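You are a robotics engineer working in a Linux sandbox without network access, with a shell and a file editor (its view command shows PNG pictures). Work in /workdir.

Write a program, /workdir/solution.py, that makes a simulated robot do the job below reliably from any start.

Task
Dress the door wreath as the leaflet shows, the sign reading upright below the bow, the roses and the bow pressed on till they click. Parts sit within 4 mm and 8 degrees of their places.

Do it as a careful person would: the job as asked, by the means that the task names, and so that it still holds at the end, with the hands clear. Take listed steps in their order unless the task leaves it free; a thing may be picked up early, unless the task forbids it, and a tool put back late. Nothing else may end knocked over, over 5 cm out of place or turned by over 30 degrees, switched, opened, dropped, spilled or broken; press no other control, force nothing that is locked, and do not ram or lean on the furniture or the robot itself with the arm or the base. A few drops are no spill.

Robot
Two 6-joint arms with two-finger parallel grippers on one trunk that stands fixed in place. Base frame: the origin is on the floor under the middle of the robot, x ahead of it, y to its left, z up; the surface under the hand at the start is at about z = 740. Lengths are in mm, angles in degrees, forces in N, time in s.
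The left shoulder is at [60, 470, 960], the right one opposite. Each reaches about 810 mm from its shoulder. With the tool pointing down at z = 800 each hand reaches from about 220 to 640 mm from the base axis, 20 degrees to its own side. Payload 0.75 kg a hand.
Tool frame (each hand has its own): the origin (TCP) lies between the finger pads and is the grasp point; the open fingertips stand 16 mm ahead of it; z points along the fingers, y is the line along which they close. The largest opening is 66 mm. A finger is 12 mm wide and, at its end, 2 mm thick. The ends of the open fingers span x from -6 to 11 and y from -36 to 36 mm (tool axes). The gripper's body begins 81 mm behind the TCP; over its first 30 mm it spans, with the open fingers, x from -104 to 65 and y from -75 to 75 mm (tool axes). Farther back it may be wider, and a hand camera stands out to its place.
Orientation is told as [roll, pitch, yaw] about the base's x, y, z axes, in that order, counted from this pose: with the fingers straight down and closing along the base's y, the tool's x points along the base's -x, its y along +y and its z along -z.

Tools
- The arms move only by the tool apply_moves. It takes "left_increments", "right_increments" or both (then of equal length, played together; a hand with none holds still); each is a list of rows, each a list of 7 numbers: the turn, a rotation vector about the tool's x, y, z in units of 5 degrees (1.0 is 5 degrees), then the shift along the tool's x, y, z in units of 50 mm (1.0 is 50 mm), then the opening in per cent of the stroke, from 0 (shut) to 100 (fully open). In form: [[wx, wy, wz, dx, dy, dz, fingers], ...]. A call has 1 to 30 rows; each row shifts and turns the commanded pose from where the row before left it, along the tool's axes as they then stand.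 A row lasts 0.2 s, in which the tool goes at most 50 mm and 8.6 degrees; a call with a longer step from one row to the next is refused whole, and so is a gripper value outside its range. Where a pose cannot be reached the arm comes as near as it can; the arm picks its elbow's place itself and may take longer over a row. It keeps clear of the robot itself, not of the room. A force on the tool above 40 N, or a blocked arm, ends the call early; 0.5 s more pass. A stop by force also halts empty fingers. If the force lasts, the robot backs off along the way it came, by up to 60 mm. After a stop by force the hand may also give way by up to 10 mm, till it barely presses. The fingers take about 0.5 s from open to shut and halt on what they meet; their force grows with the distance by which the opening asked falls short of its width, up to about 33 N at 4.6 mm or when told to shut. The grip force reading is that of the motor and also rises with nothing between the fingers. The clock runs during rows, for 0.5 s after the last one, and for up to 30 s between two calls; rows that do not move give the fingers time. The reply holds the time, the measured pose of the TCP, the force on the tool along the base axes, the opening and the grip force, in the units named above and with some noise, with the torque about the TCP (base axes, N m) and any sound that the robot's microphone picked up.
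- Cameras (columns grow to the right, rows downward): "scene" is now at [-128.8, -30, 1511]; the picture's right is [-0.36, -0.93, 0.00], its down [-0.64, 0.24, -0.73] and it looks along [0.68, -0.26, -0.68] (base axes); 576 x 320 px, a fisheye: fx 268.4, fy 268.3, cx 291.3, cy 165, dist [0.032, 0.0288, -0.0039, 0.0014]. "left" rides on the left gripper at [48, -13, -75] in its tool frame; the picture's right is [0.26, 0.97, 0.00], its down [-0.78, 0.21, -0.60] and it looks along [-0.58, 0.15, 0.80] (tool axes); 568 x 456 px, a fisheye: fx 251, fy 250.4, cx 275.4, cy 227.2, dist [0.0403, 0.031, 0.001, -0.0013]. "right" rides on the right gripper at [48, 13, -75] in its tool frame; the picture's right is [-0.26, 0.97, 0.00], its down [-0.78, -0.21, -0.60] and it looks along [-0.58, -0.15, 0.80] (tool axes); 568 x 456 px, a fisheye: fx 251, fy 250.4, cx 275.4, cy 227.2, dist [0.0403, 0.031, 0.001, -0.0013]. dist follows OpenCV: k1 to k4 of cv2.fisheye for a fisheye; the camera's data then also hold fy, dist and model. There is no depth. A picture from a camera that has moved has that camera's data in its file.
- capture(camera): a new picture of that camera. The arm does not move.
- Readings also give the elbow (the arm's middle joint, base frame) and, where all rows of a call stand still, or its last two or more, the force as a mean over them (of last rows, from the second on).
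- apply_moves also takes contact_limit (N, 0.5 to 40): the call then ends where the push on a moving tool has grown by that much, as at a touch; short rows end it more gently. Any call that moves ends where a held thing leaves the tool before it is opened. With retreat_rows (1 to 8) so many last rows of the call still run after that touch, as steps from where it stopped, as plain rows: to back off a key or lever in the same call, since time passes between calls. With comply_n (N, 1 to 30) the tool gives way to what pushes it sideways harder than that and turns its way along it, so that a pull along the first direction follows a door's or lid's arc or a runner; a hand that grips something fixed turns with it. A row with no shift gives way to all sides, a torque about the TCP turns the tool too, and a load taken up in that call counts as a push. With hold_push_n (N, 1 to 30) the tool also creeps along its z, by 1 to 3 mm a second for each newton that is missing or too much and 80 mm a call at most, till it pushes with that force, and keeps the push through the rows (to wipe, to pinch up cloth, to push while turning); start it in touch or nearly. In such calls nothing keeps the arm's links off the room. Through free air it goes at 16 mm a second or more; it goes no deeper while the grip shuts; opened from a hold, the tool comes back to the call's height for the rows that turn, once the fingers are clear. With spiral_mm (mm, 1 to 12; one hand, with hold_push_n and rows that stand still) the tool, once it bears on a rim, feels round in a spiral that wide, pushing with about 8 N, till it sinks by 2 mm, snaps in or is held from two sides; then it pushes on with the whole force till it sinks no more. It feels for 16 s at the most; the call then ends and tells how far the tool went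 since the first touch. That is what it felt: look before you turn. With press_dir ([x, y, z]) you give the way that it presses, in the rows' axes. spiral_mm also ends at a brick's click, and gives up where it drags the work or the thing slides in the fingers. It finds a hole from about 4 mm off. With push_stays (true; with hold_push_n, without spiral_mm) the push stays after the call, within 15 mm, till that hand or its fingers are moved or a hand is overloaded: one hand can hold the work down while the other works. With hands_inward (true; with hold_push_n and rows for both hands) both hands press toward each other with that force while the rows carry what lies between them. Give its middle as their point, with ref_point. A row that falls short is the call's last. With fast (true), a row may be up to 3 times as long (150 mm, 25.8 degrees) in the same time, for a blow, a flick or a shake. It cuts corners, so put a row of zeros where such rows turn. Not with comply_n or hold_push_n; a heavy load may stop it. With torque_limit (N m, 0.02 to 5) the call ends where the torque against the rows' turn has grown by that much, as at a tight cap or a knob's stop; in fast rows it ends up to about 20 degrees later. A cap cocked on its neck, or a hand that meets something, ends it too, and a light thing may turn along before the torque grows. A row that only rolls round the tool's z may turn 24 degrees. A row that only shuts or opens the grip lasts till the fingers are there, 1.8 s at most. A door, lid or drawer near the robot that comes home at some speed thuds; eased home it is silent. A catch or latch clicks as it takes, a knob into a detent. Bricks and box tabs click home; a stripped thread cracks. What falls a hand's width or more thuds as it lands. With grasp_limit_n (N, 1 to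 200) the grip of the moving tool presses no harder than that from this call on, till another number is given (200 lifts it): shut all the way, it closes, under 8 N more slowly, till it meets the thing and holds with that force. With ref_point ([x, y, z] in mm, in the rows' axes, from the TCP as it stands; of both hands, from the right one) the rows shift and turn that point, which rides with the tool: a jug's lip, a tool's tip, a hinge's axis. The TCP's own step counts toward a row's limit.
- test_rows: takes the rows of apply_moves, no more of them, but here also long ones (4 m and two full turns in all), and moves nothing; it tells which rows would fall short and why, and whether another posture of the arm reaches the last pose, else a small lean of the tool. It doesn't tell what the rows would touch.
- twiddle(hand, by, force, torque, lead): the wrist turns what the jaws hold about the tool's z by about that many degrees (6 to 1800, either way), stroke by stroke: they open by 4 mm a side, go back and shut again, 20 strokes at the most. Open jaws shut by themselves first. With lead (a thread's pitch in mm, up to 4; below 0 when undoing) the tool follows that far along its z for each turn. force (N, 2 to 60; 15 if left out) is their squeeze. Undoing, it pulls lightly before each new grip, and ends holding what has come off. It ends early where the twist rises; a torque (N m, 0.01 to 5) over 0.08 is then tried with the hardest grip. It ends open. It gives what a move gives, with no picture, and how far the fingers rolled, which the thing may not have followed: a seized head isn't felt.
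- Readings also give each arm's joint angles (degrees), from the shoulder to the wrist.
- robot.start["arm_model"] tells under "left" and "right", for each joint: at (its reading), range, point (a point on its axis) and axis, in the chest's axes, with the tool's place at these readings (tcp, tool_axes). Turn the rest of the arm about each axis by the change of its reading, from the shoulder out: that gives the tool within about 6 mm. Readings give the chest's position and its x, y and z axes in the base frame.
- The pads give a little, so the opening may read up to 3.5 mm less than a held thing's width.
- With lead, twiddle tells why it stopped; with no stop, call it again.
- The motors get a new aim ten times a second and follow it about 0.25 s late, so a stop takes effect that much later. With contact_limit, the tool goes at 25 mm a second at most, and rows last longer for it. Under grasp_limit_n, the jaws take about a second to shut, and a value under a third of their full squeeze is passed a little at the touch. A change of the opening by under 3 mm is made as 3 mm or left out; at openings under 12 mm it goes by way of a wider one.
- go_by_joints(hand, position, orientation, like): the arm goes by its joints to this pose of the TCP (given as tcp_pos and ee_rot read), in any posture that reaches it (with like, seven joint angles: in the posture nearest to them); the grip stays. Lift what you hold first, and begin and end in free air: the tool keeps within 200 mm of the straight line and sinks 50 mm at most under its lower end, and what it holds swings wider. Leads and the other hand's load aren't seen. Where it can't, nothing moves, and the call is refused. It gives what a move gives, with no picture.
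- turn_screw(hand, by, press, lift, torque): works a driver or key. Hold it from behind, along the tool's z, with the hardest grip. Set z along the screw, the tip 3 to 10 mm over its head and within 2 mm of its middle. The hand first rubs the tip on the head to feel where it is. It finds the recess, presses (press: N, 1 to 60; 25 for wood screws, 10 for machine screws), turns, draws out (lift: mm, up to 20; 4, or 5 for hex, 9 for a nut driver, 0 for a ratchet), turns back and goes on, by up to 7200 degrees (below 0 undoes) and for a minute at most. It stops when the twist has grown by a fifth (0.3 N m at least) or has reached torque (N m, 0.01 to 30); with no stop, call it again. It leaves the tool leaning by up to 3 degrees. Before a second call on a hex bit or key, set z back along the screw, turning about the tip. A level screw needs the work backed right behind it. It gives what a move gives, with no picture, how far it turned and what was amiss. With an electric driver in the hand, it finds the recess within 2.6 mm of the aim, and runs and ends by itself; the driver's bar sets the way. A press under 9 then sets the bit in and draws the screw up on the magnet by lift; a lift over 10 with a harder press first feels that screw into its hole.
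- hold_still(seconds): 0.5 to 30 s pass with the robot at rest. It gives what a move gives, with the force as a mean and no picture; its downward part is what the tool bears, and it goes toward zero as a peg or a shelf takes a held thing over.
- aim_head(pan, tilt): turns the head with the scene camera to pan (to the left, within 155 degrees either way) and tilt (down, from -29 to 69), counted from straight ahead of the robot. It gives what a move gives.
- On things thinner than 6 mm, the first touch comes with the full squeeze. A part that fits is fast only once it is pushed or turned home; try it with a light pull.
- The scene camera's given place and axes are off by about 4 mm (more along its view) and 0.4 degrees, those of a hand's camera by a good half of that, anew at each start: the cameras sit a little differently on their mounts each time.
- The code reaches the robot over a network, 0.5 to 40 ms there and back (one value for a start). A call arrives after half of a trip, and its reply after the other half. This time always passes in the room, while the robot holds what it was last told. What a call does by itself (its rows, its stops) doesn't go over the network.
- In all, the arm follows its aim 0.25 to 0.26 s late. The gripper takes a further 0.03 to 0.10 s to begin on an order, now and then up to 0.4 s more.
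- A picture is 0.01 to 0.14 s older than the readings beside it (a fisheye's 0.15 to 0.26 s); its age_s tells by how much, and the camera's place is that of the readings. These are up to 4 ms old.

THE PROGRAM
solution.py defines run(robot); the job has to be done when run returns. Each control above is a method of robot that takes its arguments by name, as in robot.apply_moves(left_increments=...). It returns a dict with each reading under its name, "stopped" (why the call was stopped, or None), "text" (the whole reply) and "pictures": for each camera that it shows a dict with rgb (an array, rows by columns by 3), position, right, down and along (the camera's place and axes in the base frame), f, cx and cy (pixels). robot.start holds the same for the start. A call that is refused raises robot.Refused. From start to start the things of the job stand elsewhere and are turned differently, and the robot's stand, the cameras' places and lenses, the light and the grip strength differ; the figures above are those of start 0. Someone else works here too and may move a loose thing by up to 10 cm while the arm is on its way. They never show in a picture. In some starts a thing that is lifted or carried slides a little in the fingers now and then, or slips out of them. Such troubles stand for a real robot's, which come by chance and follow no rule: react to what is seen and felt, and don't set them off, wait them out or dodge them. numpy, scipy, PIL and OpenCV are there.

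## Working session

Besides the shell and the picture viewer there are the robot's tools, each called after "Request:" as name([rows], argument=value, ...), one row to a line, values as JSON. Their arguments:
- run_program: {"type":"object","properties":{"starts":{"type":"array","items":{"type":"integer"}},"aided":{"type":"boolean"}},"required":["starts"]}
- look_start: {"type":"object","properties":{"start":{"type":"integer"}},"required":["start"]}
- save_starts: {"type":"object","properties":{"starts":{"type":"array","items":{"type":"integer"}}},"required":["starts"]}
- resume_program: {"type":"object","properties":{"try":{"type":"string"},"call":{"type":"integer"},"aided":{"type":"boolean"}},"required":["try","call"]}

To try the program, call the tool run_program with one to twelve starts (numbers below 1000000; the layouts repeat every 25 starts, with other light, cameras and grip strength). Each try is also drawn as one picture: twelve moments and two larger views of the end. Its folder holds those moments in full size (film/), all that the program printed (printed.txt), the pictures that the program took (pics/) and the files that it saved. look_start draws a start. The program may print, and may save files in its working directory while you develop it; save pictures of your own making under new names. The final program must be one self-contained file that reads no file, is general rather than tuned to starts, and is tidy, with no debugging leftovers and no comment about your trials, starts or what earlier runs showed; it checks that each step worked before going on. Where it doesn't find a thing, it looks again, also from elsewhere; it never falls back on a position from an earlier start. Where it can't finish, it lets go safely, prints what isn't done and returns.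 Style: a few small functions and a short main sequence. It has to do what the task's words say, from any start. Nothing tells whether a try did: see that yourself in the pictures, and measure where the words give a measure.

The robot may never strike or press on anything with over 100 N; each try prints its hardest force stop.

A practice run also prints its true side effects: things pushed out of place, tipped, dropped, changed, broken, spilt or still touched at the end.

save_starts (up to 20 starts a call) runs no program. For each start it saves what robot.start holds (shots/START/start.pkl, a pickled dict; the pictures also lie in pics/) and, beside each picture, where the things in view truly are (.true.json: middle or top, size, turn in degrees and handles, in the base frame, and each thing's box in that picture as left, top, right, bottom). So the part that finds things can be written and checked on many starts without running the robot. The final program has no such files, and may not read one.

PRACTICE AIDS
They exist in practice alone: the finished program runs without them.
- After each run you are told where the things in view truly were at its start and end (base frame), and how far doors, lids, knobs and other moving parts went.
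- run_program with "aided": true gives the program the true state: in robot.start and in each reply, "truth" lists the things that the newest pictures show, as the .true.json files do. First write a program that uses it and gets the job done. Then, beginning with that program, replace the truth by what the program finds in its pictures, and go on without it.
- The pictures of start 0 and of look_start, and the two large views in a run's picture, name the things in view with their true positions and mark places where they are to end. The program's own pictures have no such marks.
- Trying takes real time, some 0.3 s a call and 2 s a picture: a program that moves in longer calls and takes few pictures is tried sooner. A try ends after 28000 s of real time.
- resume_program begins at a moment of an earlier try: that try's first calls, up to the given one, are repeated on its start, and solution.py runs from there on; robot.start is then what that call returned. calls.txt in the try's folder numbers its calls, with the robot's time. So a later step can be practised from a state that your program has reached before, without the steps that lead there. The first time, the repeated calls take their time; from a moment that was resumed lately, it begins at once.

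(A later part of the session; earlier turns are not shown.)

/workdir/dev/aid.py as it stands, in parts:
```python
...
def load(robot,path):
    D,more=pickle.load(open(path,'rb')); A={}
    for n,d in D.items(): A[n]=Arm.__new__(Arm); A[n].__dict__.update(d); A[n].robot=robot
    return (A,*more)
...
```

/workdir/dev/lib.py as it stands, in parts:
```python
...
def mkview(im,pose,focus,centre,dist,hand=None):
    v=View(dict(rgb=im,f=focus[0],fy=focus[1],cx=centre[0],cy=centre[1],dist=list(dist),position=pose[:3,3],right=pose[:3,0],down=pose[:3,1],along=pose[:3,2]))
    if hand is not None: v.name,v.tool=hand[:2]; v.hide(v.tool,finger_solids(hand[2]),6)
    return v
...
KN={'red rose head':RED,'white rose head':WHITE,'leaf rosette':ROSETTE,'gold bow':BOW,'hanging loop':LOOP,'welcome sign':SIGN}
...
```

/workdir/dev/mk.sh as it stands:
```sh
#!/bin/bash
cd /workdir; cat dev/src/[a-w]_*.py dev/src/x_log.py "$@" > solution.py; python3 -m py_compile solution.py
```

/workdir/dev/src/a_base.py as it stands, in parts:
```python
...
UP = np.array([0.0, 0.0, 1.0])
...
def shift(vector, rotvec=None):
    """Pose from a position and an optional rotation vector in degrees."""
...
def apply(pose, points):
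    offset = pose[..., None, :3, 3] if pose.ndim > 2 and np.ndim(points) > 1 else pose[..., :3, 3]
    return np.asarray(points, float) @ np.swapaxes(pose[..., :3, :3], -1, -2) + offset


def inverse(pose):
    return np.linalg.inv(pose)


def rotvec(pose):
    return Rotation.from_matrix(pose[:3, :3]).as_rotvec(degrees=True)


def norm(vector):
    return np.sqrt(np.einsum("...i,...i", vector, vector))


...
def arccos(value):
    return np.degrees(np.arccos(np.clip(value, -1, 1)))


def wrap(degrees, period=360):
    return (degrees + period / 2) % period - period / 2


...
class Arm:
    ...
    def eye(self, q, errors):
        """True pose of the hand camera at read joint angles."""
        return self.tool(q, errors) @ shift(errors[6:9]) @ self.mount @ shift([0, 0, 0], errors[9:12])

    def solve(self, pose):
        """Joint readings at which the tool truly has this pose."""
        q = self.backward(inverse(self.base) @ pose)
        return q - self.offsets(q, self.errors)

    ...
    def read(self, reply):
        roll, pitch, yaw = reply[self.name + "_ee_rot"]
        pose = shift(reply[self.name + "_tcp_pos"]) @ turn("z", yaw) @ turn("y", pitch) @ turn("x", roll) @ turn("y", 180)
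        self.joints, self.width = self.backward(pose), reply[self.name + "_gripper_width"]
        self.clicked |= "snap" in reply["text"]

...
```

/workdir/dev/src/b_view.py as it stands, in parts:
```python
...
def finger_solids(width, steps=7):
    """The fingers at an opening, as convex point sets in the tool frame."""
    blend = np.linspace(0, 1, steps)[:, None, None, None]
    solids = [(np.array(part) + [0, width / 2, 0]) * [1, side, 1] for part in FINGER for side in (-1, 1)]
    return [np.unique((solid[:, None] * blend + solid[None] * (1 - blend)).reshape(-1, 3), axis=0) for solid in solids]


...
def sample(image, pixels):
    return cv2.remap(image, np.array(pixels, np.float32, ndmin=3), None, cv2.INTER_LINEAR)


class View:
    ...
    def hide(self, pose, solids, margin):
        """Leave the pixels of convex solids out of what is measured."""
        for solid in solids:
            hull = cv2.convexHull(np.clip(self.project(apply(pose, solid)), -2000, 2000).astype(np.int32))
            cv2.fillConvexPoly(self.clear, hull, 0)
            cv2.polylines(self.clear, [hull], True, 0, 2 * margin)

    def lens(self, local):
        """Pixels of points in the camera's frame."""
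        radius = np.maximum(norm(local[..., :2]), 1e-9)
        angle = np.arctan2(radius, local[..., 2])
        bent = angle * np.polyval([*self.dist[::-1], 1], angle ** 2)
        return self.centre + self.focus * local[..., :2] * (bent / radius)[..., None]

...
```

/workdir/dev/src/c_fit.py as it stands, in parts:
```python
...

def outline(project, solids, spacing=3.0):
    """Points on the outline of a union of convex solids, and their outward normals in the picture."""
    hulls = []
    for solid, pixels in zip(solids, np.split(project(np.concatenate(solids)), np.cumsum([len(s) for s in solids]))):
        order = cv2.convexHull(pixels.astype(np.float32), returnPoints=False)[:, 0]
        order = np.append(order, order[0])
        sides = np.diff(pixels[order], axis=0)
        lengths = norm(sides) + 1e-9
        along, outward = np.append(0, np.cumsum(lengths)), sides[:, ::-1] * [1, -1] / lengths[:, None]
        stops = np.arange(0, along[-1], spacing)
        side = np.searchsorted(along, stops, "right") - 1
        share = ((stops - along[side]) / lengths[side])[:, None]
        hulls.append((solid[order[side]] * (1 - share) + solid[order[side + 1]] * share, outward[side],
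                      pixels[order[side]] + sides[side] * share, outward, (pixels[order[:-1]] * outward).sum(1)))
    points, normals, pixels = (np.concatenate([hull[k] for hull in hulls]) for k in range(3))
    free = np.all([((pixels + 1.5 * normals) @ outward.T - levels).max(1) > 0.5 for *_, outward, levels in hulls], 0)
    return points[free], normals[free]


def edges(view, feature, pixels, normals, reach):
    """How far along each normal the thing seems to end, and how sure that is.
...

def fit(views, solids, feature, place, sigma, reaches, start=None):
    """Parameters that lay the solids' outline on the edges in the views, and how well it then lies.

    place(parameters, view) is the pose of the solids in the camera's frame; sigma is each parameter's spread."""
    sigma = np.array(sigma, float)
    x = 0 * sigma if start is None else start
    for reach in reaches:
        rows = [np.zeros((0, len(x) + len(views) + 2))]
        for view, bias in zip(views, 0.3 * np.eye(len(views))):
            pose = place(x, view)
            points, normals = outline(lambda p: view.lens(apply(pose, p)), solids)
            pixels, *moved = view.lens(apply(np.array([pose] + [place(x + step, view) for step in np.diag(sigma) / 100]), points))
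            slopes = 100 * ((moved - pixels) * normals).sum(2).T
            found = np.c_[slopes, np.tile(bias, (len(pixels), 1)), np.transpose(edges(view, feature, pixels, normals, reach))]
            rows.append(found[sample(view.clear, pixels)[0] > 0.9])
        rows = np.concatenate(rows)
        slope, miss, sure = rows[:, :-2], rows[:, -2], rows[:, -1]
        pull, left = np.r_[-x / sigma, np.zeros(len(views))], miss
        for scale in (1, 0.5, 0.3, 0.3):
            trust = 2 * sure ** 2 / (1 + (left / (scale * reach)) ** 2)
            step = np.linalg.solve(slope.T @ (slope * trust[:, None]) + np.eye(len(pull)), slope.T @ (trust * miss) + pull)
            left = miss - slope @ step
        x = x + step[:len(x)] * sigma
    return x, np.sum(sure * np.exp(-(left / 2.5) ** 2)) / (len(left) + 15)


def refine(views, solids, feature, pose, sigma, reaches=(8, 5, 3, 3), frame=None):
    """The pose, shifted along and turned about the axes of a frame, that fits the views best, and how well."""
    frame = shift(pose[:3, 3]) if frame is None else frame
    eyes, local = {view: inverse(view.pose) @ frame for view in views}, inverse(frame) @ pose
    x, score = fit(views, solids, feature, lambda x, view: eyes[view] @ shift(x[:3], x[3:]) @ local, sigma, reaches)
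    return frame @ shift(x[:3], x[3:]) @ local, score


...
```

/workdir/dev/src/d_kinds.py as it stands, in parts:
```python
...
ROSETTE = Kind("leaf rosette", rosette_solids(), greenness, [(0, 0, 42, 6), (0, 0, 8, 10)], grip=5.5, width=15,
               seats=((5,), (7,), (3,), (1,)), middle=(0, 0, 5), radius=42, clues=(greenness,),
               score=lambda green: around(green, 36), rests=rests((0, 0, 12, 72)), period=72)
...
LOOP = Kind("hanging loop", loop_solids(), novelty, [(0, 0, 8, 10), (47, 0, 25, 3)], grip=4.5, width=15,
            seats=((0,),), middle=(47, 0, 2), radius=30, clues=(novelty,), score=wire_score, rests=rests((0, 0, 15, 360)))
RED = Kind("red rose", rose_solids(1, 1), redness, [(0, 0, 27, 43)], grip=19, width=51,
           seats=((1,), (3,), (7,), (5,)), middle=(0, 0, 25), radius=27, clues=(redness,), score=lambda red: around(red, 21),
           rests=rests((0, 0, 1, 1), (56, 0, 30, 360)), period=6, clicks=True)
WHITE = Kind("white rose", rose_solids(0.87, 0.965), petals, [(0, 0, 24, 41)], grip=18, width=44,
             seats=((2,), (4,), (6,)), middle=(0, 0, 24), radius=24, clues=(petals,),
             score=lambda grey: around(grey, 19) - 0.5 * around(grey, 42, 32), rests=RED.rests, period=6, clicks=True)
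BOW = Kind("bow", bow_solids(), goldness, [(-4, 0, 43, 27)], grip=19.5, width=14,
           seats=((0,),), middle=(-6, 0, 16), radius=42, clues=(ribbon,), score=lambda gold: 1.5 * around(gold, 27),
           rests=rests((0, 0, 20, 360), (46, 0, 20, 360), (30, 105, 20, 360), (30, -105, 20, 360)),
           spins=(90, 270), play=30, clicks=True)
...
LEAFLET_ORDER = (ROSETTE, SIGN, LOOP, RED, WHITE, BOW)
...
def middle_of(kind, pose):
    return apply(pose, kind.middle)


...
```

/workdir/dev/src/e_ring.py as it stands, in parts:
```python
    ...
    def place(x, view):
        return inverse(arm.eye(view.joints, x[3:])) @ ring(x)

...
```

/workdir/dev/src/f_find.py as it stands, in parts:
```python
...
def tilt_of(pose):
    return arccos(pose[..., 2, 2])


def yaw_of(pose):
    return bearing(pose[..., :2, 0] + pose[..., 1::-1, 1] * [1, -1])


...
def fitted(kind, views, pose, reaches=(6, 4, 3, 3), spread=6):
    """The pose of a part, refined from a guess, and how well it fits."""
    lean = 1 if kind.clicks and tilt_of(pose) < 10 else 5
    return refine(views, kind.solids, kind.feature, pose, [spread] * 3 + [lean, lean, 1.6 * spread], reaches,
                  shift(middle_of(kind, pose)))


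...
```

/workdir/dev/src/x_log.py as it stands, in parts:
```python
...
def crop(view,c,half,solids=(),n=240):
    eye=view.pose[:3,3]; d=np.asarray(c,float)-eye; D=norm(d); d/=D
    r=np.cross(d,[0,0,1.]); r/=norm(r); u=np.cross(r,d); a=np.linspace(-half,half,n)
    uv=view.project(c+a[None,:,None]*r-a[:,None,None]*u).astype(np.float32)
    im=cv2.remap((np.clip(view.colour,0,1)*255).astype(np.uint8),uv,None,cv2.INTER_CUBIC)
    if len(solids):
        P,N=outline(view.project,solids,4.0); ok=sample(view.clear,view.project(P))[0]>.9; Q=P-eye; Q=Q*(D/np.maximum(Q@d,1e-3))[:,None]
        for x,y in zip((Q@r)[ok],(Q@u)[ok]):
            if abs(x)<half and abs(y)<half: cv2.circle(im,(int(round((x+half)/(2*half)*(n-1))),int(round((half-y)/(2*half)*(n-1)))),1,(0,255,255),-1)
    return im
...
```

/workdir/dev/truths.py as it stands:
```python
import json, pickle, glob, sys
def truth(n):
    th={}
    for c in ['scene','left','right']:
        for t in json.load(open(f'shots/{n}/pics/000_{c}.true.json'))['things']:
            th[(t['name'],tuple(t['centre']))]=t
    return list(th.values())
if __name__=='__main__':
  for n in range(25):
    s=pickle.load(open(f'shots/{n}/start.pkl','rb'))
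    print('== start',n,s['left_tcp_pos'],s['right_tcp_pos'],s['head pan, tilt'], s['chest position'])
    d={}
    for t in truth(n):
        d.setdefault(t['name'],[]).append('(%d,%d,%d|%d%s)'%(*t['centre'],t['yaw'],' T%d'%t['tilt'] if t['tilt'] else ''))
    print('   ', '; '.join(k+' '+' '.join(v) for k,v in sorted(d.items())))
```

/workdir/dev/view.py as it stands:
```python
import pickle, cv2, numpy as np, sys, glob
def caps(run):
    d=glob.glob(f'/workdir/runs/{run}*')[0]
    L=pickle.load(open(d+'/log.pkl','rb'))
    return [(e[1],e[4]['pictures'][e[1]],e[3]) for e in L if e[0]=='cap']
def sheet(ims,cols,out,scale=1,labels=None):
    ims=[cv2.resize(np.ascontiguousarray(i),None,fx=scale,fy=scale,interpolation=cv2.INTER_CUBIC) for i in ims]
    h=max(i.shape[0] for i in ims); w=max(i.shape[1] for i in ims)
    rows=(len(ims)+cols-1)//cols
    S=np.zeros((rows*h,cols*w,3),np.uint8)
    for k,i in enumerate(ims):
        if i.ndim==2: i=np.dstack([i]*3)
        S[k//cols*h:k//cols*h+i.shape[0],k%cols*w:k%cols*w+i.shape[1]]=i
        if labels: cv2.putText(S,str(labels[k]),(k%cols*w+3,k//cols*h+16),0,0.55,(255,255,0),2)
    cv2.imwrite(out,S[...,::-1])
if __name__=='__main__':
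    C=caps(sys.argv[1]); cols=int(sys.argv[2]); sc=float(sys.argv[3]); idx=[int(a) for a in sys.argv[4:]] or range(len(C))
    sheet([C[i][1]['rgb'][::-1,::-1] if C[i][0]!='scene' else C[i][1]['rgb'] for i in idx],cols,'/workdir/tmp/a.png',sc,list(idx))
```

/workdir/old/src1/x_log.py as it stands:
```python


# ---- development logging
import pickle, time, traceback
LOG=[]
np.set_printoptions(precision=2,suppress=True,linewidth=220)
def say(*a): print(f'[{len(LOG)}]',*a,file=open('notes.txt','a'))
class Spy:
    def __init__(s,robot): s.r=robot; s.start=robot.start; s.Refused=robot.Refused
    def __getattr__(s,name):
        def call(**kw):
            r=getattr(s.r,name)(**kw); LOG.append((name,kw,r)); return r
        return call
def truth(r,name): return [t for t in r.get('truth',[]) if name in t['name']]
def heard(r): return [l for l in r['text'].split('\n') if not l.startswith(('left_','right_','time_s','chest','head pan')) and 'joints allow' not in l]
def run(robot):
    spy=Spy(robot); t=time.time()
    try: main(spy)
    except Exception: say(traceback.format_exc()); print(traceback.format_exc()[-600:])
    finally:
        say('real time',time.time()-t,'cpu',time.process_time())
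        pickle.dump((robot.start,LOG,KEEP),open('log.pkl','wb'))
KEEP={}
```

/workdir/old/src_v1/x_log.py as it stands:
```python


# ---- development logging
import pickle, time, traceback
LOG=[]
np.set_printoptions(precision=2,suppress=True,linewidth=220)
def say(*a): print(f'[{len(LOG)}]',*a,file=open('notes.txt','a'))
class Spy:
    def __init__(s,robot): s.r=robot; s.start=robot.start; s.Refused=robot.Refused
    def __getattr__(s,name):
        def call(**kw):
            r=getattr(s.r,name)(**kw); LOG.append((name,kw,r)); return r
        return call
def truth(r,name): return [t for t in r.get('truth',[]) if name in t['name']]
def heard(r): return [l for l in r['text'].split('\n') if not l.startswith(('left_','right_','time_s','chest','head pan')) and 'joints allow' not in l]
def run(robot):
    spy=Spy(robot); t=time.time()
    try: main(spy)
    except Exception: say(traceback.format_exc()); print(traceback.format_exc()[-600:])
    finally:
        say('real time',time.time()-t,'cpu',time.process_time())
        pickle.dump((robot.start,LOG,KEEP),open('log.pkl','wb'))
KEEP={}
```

```bash
cd /workdir; cat > tmp/h0.py <<'E'
exec(open('/workdir/dev/lib.py').read())
KK={k.name:k for k in LEAFLET_ORDER}; CEN={RED:(0,0,21.8),WHITE:(0,0,20.3),BOW:(-12,0,14),LOOP:(31.5,0,5.2),ROSETTE:(0,-4.2,5)}
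OUT=[]
for f in sorted(glob.glob('runs/023_start*/hand.pkl')):
    n=int(f.split('start')[1].split('/')[0])
    for i,s in enumerate(pickle.load(open(f,'rb'))):
        k=KK[s['kind']]; held0=inverse(s['grasp'] if k.play else inverse(s['pose'])@s['closed']); obs=[]
        for p,T in s['hand'][1:]:
            tool=p[5][1]; c=apply(tool@held0,CEN[k]); t=[t for t in T if KN.get(t['name']) is k and norm(t['centre']-c)<20]
            if t: obs.append((tool,t[0]))
        def H(x): return shift([5,0,8])@shift(x[:3],x[3:])@shift([-5,0,-8])@held0
        def res(x):
            r=[x[3:]/30]
            for tool,t in obs:
                P=tool@H(x); r+=[(apply(P,CEN[k])-t['centre'])/1.,[(tilt_of(P)-t['tilt'])/.6]]
                if k.width<40 and t['tilt']<12: r+=[[wrap(yaw_of(P)-t['yaw']-90,k.period)/.7]]
            return np.concatenate(r)
        if len(obs)<4: print('few',n,i,k.name,len(obs)); continue
        sol=min((least_squares(res,x0) for x0 in(np.zeros(6),[0,0,0,5,5,0],[0,0,0,-5,5,0],[0,0,0,0,-5,0])),key=lambda s:s.cost)
        s.update(n=n,i=i,true=H(sol.x),held0=held0,cost=sol.cost); OUT.append(s)
    pickle.dump(OUT,open(f'tmp/H{n}.pkl','wb')); OUT=[]
E
cat > tmp/hl.py <<'E'
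exec(open('/workdir/dev/lib.py').read())
KK={k.name:k for k in LEAFLET_ORDER}
def samples(*kinds):
    for f in sorted(glob.glob('tmp/H*.pkl')):
        for s in pickle.load(open(f,'rb')):
            if not kinds or KK[s['kind']] in kinds: yield KK[s['kind']],s
def err(held,true,grasp,k):
    """estimate minus truth in a level frame: along lean, across, up ; roll, pitch, yaw"""
    up=true[:3,2]; y=np.array([0,1.,0]); f=np.cross(y,up); f/=norm(f); f=f if f[2]-f[0]>0 else -f; F=np.array([f,np.cross(up,f),up])
    r=F@rotvec(held@inverse(true))
    if k.width>40: r=F@np.degrees(np.cross(up,held[:3,2]))
    return np.r_[F@(held-true)[:3,3],r]
def stats(name,E):
    E=np.array(E); print(f'{name:22s} n={len(E)} med',np.median(E,0).round(1),'mad',(1.48*np.median(abs(E-np.median(E,0)),0)).round(1),'rms',np.sqrt((E**2).mean(0)).round(1),'>2.5:',(norm(E[:,:2])>2.5).sum())
E
python3 tmp/h0.py; cat > tmp/h1.py <<'E'
exec(open('/workdir/tmp/hl.py').read())
E={}
for k,s in samples():
    e=err(s['held0'],s['true'],s['grasp'],k); E.setdefault(k.name,[]).append(e)
    if k in(BOW,LOOP) or abs(e[:3]).max()>3 or s['cost']>8: print(s['n'],s['i'],k.name[:5],'tilt',round(arccos(-s['grasp'][2,2])),'T',round(tilt_of(s['pose'])),'play',round(norm(rotvec(inverse(s['aim'])@s['pose']))),e.round(1),round(s['cost']))
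for k,e in E.items(): stats(k,e)
E
python3 tmp/h1.py | tr -s ' '
```

```text
0 1 white tilt 30 T 2 play 0 [-0.5 3.3 0.5 1.8 2.1 -0. ] 1
0 2 bow tilt 45 T 1 play 14 [-1.8 -2.4 0.1 -8.8 -0.1 -5.6] 9
0 3 hangi tilt 25 T 2 play 0 [-1. 2.6 -1. 1.6 0.8 -1.7] 1
0 6 hangi tilt 15 T 2 play 0 [ 3.3 1.1 -0.7 -0.3 0.8 11.2] 1
13 2 bow tilt 35 T 1 play 14 [ 0.8 2.5 1.9 6.1 -2.7 1.7] 1
13 3 hangi tilt 25 T 3 play 0 [-0.8 1. -0.3 1.2 1.6 -2.1] 1
13 6 bow tilt 45 T 1 play 0 [ 0.1 -0.3 -0.5 0.8 -0.4 0.3] 2
13 7 hangi tilt 15 T 3 play 0 [-0.1 0.6 -0.1 0.3 1.9 -9.2] 2
16 2 bow tilt 40 T 1 play 0 [-0.6 -0.4 -1.9 -0.5 -0.2 0.4] 3
16 3 hangi tilt 35 T 1 play 0 [ 0.1 -2.6 -1. 0.7 0.6 5.3] 1
16 4 red r tilt 40 T 1 play 0 [-0.2 -3.8 -0.8 -7.1 1.8 -0. ] 2
16 6 hangi tilt 35 T 1 play 0 [-0.4 -0.6 -0.5 -0.3 1.1 0.3] 1
16 7 leaf tilt 35 T 0 play 0 [ 7.9 -1.5 0.8 0.7 0. -4.8] 39
21 0 red r tilt 35 T 1 play 0 [-1.2 -7.6 1.7 -6. 1.3 -0. ] 6
21 2 bow tilt 35 T 0 play 10 [ 0.2 1.7 1.4 9.9 -0.2 -0.5] 1
21 3 hangi tilt 25 T 1 play 0 [-1.1 1.3 -1.2 0.9 -0.1 -2.8] 19
21 6 bow tilt 30 T 0 play 10 [-2. -4.1 0.6 -8.9 -0.1 -2.4] 7
21 7 hangi tilt 15 T 0 play 0 [-0.7 0. -1.5 0.5 -0.4 1.1] 2
21 8 leaf tilt 35 T 1 play 0 [ 9.3 -9.1 -0.9 -0.2 -0.2 4.2] 4
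21 9 red r tilt 40 T 1 play 0 [ 3.4 1.5 -0.1 1.4 -1.2 -0. ] 9
21 11 bow tilt 45 T 0 play 10 [ 1.9 3.3 0.9 9.3 -0.3 -0.2] 1
3 0 red r tilt 45 T 2 play 0 [-0.4 3.3 1.4 3.1 0.7 -0. ] 5
3 2 bow tilt 35 T 1 play 10 [-0.2 -0. -1.6 1.2 -2.6 -0.8] 2
3 3 hangi tilt 25 T 1 play 0 [-0.2 -0.2 -1.4 0.1 -0.1 5.2] 54
3 4 red r tilt 30 T 1 play 0 [1. 3.2 0.3 1.6 0.7 0. ] 2
3 5 white tilt 30 T 1 play 0 [-3.8 1.5 0.3 0.3 1.7 -0. ] 8
3 6 hangi tilt 30 T 1 play 0 [ 1.3 -0.1 -0.5 -0.2 -1.7 0.2] 1
3 7 leaf tilt 45 T 0 play 0 [-0.8 4. 0.9 -0.5 -0.3 0.4] 3
3 8 red r tilt 40 T 1 play 0 [-1.5 -3.2 0.3 -3.3 1.5 -0. ] 3
3 10 bow tilt 35 T 1 play 10 [ 1.4 -2.2 2.3 -9.2 -0.7 0.2] 1
5 2 bow tilt 35 T 0 play 0 [-2.3 -2.2 -2.5 -4.9 0.5 -0.4] 1
5 3 hangi tilt 30 T 1 play 0 [-1.6 0.9 -1.3 0.4 -0.6 -8.4] 2
5 6 bow tilt 40 T 1 play 10 [ 2.8 -2.2 2.3 -5. -0.2 -0. ] 3
5 7 hangi tilt 15 T 2 play 0 [-2.5 -0.7 -0.8 1.1 1.5 0.9] 2
5 8 leaf tilt 25 T 0 play 0 [-4.4 0. -0.2 0.8 -0.4 -0.2] 3
5 10 white tilt 40 T 1 play 0 [-0.6 3. -0.1 0.7 1.2 0. ] 4
5 11 bow tilt 45 T 0 play 0 [ 0.6 -0.9 -0.1 0.2 -0.5 -0.1] 2
5 12 white tilt 45 T 1 play 0 [ 1.2 3.7 -0.9 -0.5 -0.3 0. ] 4
8 0 red r tilt 35 T 2 play 0 [ 2.9 -3.1 0.8 0.5 1.6 0. ] 10
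8 1 white tilt 40 T 1 play 0 [0.1 4.1 1.2 2.3 1.4 0. ] 2
8 2 bow tilt 35 T 0 play 0 [ 3.2 -3.3 -0.2 -0.3 -0. 0.5] 4
8 3 hangi tilt 45 T 1 play 0 [ 2.7 -1.5 -0.2 -1.7 1.4 -0.7] 3
8 4 red r tilt 40 T 2 play 0 [ 3.2 2.7 2.7 -0.5 -1.5 0. ] 21
8 5 white tilt 40 T 0 play 0 [ 0.4 1.3 2.3 -0.2 -0.7 -0. ] 12
8 6 bow tilt 30 T 6 play 0 [ 1.8 1.8 -1.6 -2.3 -3.5 -1.3] 2
8 7 leaf tilt 25 T 1 play 0 [-7.3 -2.1 -1.4 0.8 0.6 -1.3] 22
8 9 white tilt 45 T 1 play 0 [ 3.2 2.7 1. 0.6 -1. 0. ] 5
8 10 white tilt 35 T 1 play 0 [ 1.1 -2.8 2.5 1.3 -1. -0. ] 14
red rose n=21 med [ 0.2 -0. -0.1 -0.5 0.5 -0. ] mad [1.4 2.5 1.3 2.1 1.2 0. ] rms [1.5 2.7 1.2 2.6 1. 0. ] >2.5: 11
white rose n=27 med [0.3 1.2 0.1 0.3 0.3 0. ] mad [1.2 1.8 0.7 0.8 0.7 0. ] rms [1.5 1.9 0.9 1. 0.9 0. ] >2.5: 10
bow n=14 med [ 0.4 -0.7 -0. -0.4 -0.3 -0.2] mad [1.8 2.4 2.2 6.7 0.3 0.8] rms [1.7 2.3 1.5 6.1 1.4 1.8] >2.5: 9
hanging loop n=13 med [-0.4 0. -0.8 0.4 0.8 0.2] mad [0.9 1.3 0.6 0.9 1.1 3.4] rms [1.6 1.3 0.9 0.9 1.1 5.2] >2.5: 5
leaf rosette n=7 med [-0.2 -1.1 -0.2 0.3 -0.2 -0.2] mad [6.2 1.6 1.1 0.7 0.3 0.9] rms [5.7 3.9 0.8 0.6 0.4 2.5] >2.5: 6
```

```bash
cd /workdir; python3 - <<'E'
p='dev/src/c_fit.py'; s=open(p).read()
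s=s.replace('''    """Points on the outline of a union of convex solids, and their outward normals in the picture."""''','''    """Points on the outline of a union of convex solids, their outward normals in the picture, and their solids."""''')
s=s.replace('''    return points[free], normals[free]
''','''    return points[free], normals[free], np.repeat(range(len(hulls)), [len(hull[0]) for hull in hulls])[free]
''')
i=s.index('def fit('); j=s.index('def refine(')
s=s[:i]+'''def fit(views, solids, feature, place, sigma, reaches, start=None):
    """Parameters that lay the solids' outline on the edges in the views, and how well it then lies.

    place(parameters, view) is the pose of the solids in the camera's frame; sigma is each parameter's spread.
    The outline of a thick solid is only roughly known, so it counts less, the more so from close by."""
    sigma, rough = np.array(sigma, float), ROUGH * np.array([np.ptp(solid, axis=0).min() for solid in solids])
    x = 0 * sigma if start is None else start
    for reach in reaches:
        rows = [np.zeros((0, len(x) + len(views) + 3))]
        for view, bias in zip(views, 0.3 * np.eye(len(views))):
            pose = place(x, view)
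            points, normals, owners = outline(lambda p: view.lens(apply(pose, p)), solids)
            pixels, *moved = view.lens(apply(np.array([pose] + [place(x + step, view) for step in np.diag(sigma) / 100]), points))
            slopes = 100 * ((moved - pixels) * normals).sum(2).T
            doubt = 3 * rough[owners] ** 2 * (view.focus[0] / norm(apply(pose, points))) ** 3
            found = np.c_[slopes, np.tile(bias, (len(pixels), 1)), np.transpose(edges(view, feature, pixels, normals, reach)), doubt]
            rows.append(found[sample(view.clear, pixels)[0] > 0.9])
        rows = np.concatenate(rows)
        slope, (miss, sure, doubt) = rows[:, :-3], rows[:, -3:].T
        pull, left = np.r_[-x / sigma, np.zeros(len(views))], miss
        for scale in (1, 0.5, 0.3, 0.3):
            trust = sure ** 2 / (0.5 + doubt / 2) / (1 + left ** 2 / ((scale * reach) ** 2 + doubt / 8))
            step = np.linalg.solve(slope.T @ (slope * trust[:, None]) + np.eye(len(pull)), slope.T @ (trust * miss) + pull)
            left = miss - slope @ step
        x = x + step[:len(x)] * sigma
    return x, np.sum(sure * np.exp(-left ** 2 / (6 + doubt / 8))) / (len(left) + 15)


'''+s[j:]
s=s.replace('def outline(','ROUGH = 0.03\n\n\ndef outline(',1).replace('fitting\n\nROUGH','fitting\n\nROUGH')
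open(p,'w').write(s)
for p in('dev/lib.py','dev/src/x_log.py'):
    s=open(p).read(); s=s.replace('P,N=outline','P,N,_=outline'); open(p,'w').write(s)
E
cat >> tmp/hl.py <<'E'
def hview(p,ztop=4,margin=5):
    v=mkview(*p[:5]); v.name,v.tool,w=p[5]; v.hide(v.tool,[s[s[:,2]<ztop] for s in finger_solids(w)],margin); return v
def centred(k,held): return shift([0,-apply(held,(k.grip+13*(k.width>40))*UP)[1],0])@held
E
cat > tmp/h2.py <<'E'
exec(open('/workdir/tmp/hl.py').read())
E={}
for k,s in samples(RED,WHITE,LOOP,BOW):
    C=[mkview(*p) for p,_ in s['close']]; P=[mkview(*p) for p,_ in s['pre']]
    if tilt_of(s['pose'])>10: continue
    def add(name,pose): E.setdefault((k.name,name),[]).append(err(centred(k,inverse(s['closed'])@pose),s['true'],s['grasp'],k))
    add('0 close',s['pose']); p1,_=fitted(k,C,s['pose']); add('1 close new',p1); F=shift(middle_of(k,p1))
    add('2 both pre',refine(P,k.solids,k.feature,p1,[2,2,1.5,1,1,2],(12,8,5,3),F)[0])
    add('3 last pre',refine(P[1:],k.solids,k.feature,p1,[1.5,1.5,1,1,1,2],(12,8,5,3),F)[0])
    add('4 all',refine(C+P,k.solids,k.feature,p1,[2,2,1.5,1,1,2],(12,8,5,3),F)[0])
for k in sorted(E): stats(k[0][:5]+' '+k[1],E[k])
E
python3 tmp/h2.py | tr -s ' '
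```

```text
bow 0 close n=14 med [ 0. -0.4 0.6 0. -0.3 -0.5] mad [1.1 1.4 0.8 1.4 0.7 1.2] rms [1.1 1.4 1. 2.3 1.3 3.9] >2.5: 1
bow 1 close new n=14 med [ 0.1 -0.5 0.9 0. -0.3 -0.6] mad [1.1 1.4 0.8 1.6 0.6 1.5] rms [1.2 1.4 1.1 2.5 0.9 4.4] >2.5: 1
bow 2 both pre n=14 med [ 0.5 -0.4 0.6 0.3 -0.6 -0.4] mad [1.1 1.4 0.7 1.3 0.4 1.5] rms [1.4 1.3 0.8 2.5 1.3 4.3] >2.5: 1
bow 3 last pre n=14 med [-0.3 -0.4 1. 0.1 -0.2 -0.5] mad [1.3 1.4 0.7 1.3 0.5 1.4] rms [1.2 1.3 1.1 2.4 1. 4.3] >2.5: 1
bow 4 all n=14 med [ 0.1 -0.5 0.8 0.1 -0.4 -0.5] mad [1.1 1.4 0.8 1.5 0.7 1.5] rms [1.1 1.4 1. 2.5 1.1 4.3] >2.5: 1
hangi 0 close n=13 med [-0.4 0.7 -0.8 0.4 0.8 0.2] mad [0.9 1.4 0.7 0.9 1.1 3.4] rms [1.6 1.2 0.9 0.9 1.1 5.2] >2.5: 3
hangi 1 close new n=13 med [-0.4 0.7 -0.7 0.3 0.9 0.3] mad [1.1 1.4 0.7 0.9 1.5 3.4] rms [1.6 1.2 0.9 0.9 1.3 5.2] >2.5: 3
hangi 2 both pre n=13 med [-0.3 0.8 -1. 0.8 0.9 -0. ] mad [1.6 1.3 0.9 1.2 1.7 2.4] rms [2. 1.2 1.2 1.2 1.8 4.7] >2.5: 6
hangi 3 last pre n=13 med [-0.4 0.8 -1.1 0.5 0.6 0.2] mad [1.1 1.3 0.5 1.1 1.9 2.6] rms [1.9 1.2 1.2 1. 1.6 5.1] >2.5: 5
hangi 4 all n=13 med [-0.6 0.8 -0.6 0.6 0.9 -0.3] mad [0.7 1.4 0.6 0.9 1.1 2.6] rms [1.6 1.2 1. 1. 1.4 5.1] >2.5: 3
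red r 0 close n=20 med [ 0.3 0.4 -0.2 -0.4 0.4 -0. ] mad [1.3 1.8 1.4 2.1 1.3 0. ] rms [1.5 2.2 1.2 2.6 1. 0. ] >2.5: 7
red r 1 close new n=20 med [ 0.3 0.3 -0.1 -0.4 0.5 0. ] mad [1.2 2. 1.3 2.1 1.4 0. ] rms [1.5 2.3 1.2 2.7 1.1 0. ] >2.5: 7
red r 2 both pre n=20 med [ 0.4 0.3 0.1 -0.2 0.2 -0. ] mad [1.4 2. 1.4 2. 1.6 0. ] rms [1.4 2.2 1.2 2.6 1.1 0. ] >2.5: 8
red r 3 last pre n=20 med [ 0.4 0.3 0.1 -0.3 0.2 0. ] mad [1.1 2. 1.3 2.1 1.3 0. ] rms [1.3 2.2 1.2 2.6 1.1 0. ] >2.5: 7
red r 4 all n=20 med [ 0.3 0.2 -0.1 -0.1 0.5 0. ] mad [1.3 2.1 1.2 2.2 1.4 0. ] rms [1.5 2.3 1.1 2.7 1.2 0. ] >2.5: 7
white 0 close n=27 med [ 0.3 0.6 0.1 0.3 0.3 -0. ] mad [1.2 1.3 0.7 0.8 0.7 0. ] rms [1.5 1.3 0.9 1. 0.9 0. ] >2.5: 7
white 1 close new n=27 med [ 0.2 0.7 -0. 0.2 0.5 0. ] mad [1.2 1.4 0.7 0.8 1.2 0. ] rms [1.5 1.3 0.9 1. 1. 0. ] >2.5: 6
white 2 both pre n=27 med [-0.1 0.7 0.3 0.3 0.5 -0. ] mad [1.3 1.4 1. 1. 0.9 0. ] rms [1.4 1.3 1. 1. 1. 0. ] >2.5: 4
white 3 last pre n=27 med [-0.3 0.7 0.2 0.3 0.5 0. ] mad [0.9 1.4 0.9 1. 1. 0. ] rms [1.4 1.3 0.9 1. 1. 0. ] >2.5: 3
white 4 all n=27 med [-0.2 0.8 0.1 0.3 0.6 0. ] mad [1.2 1.5 0.7 1. 1. 0. ] rms [1.5 1.3 0.9 1.1 1.2 0. ] >2.5: 7
```

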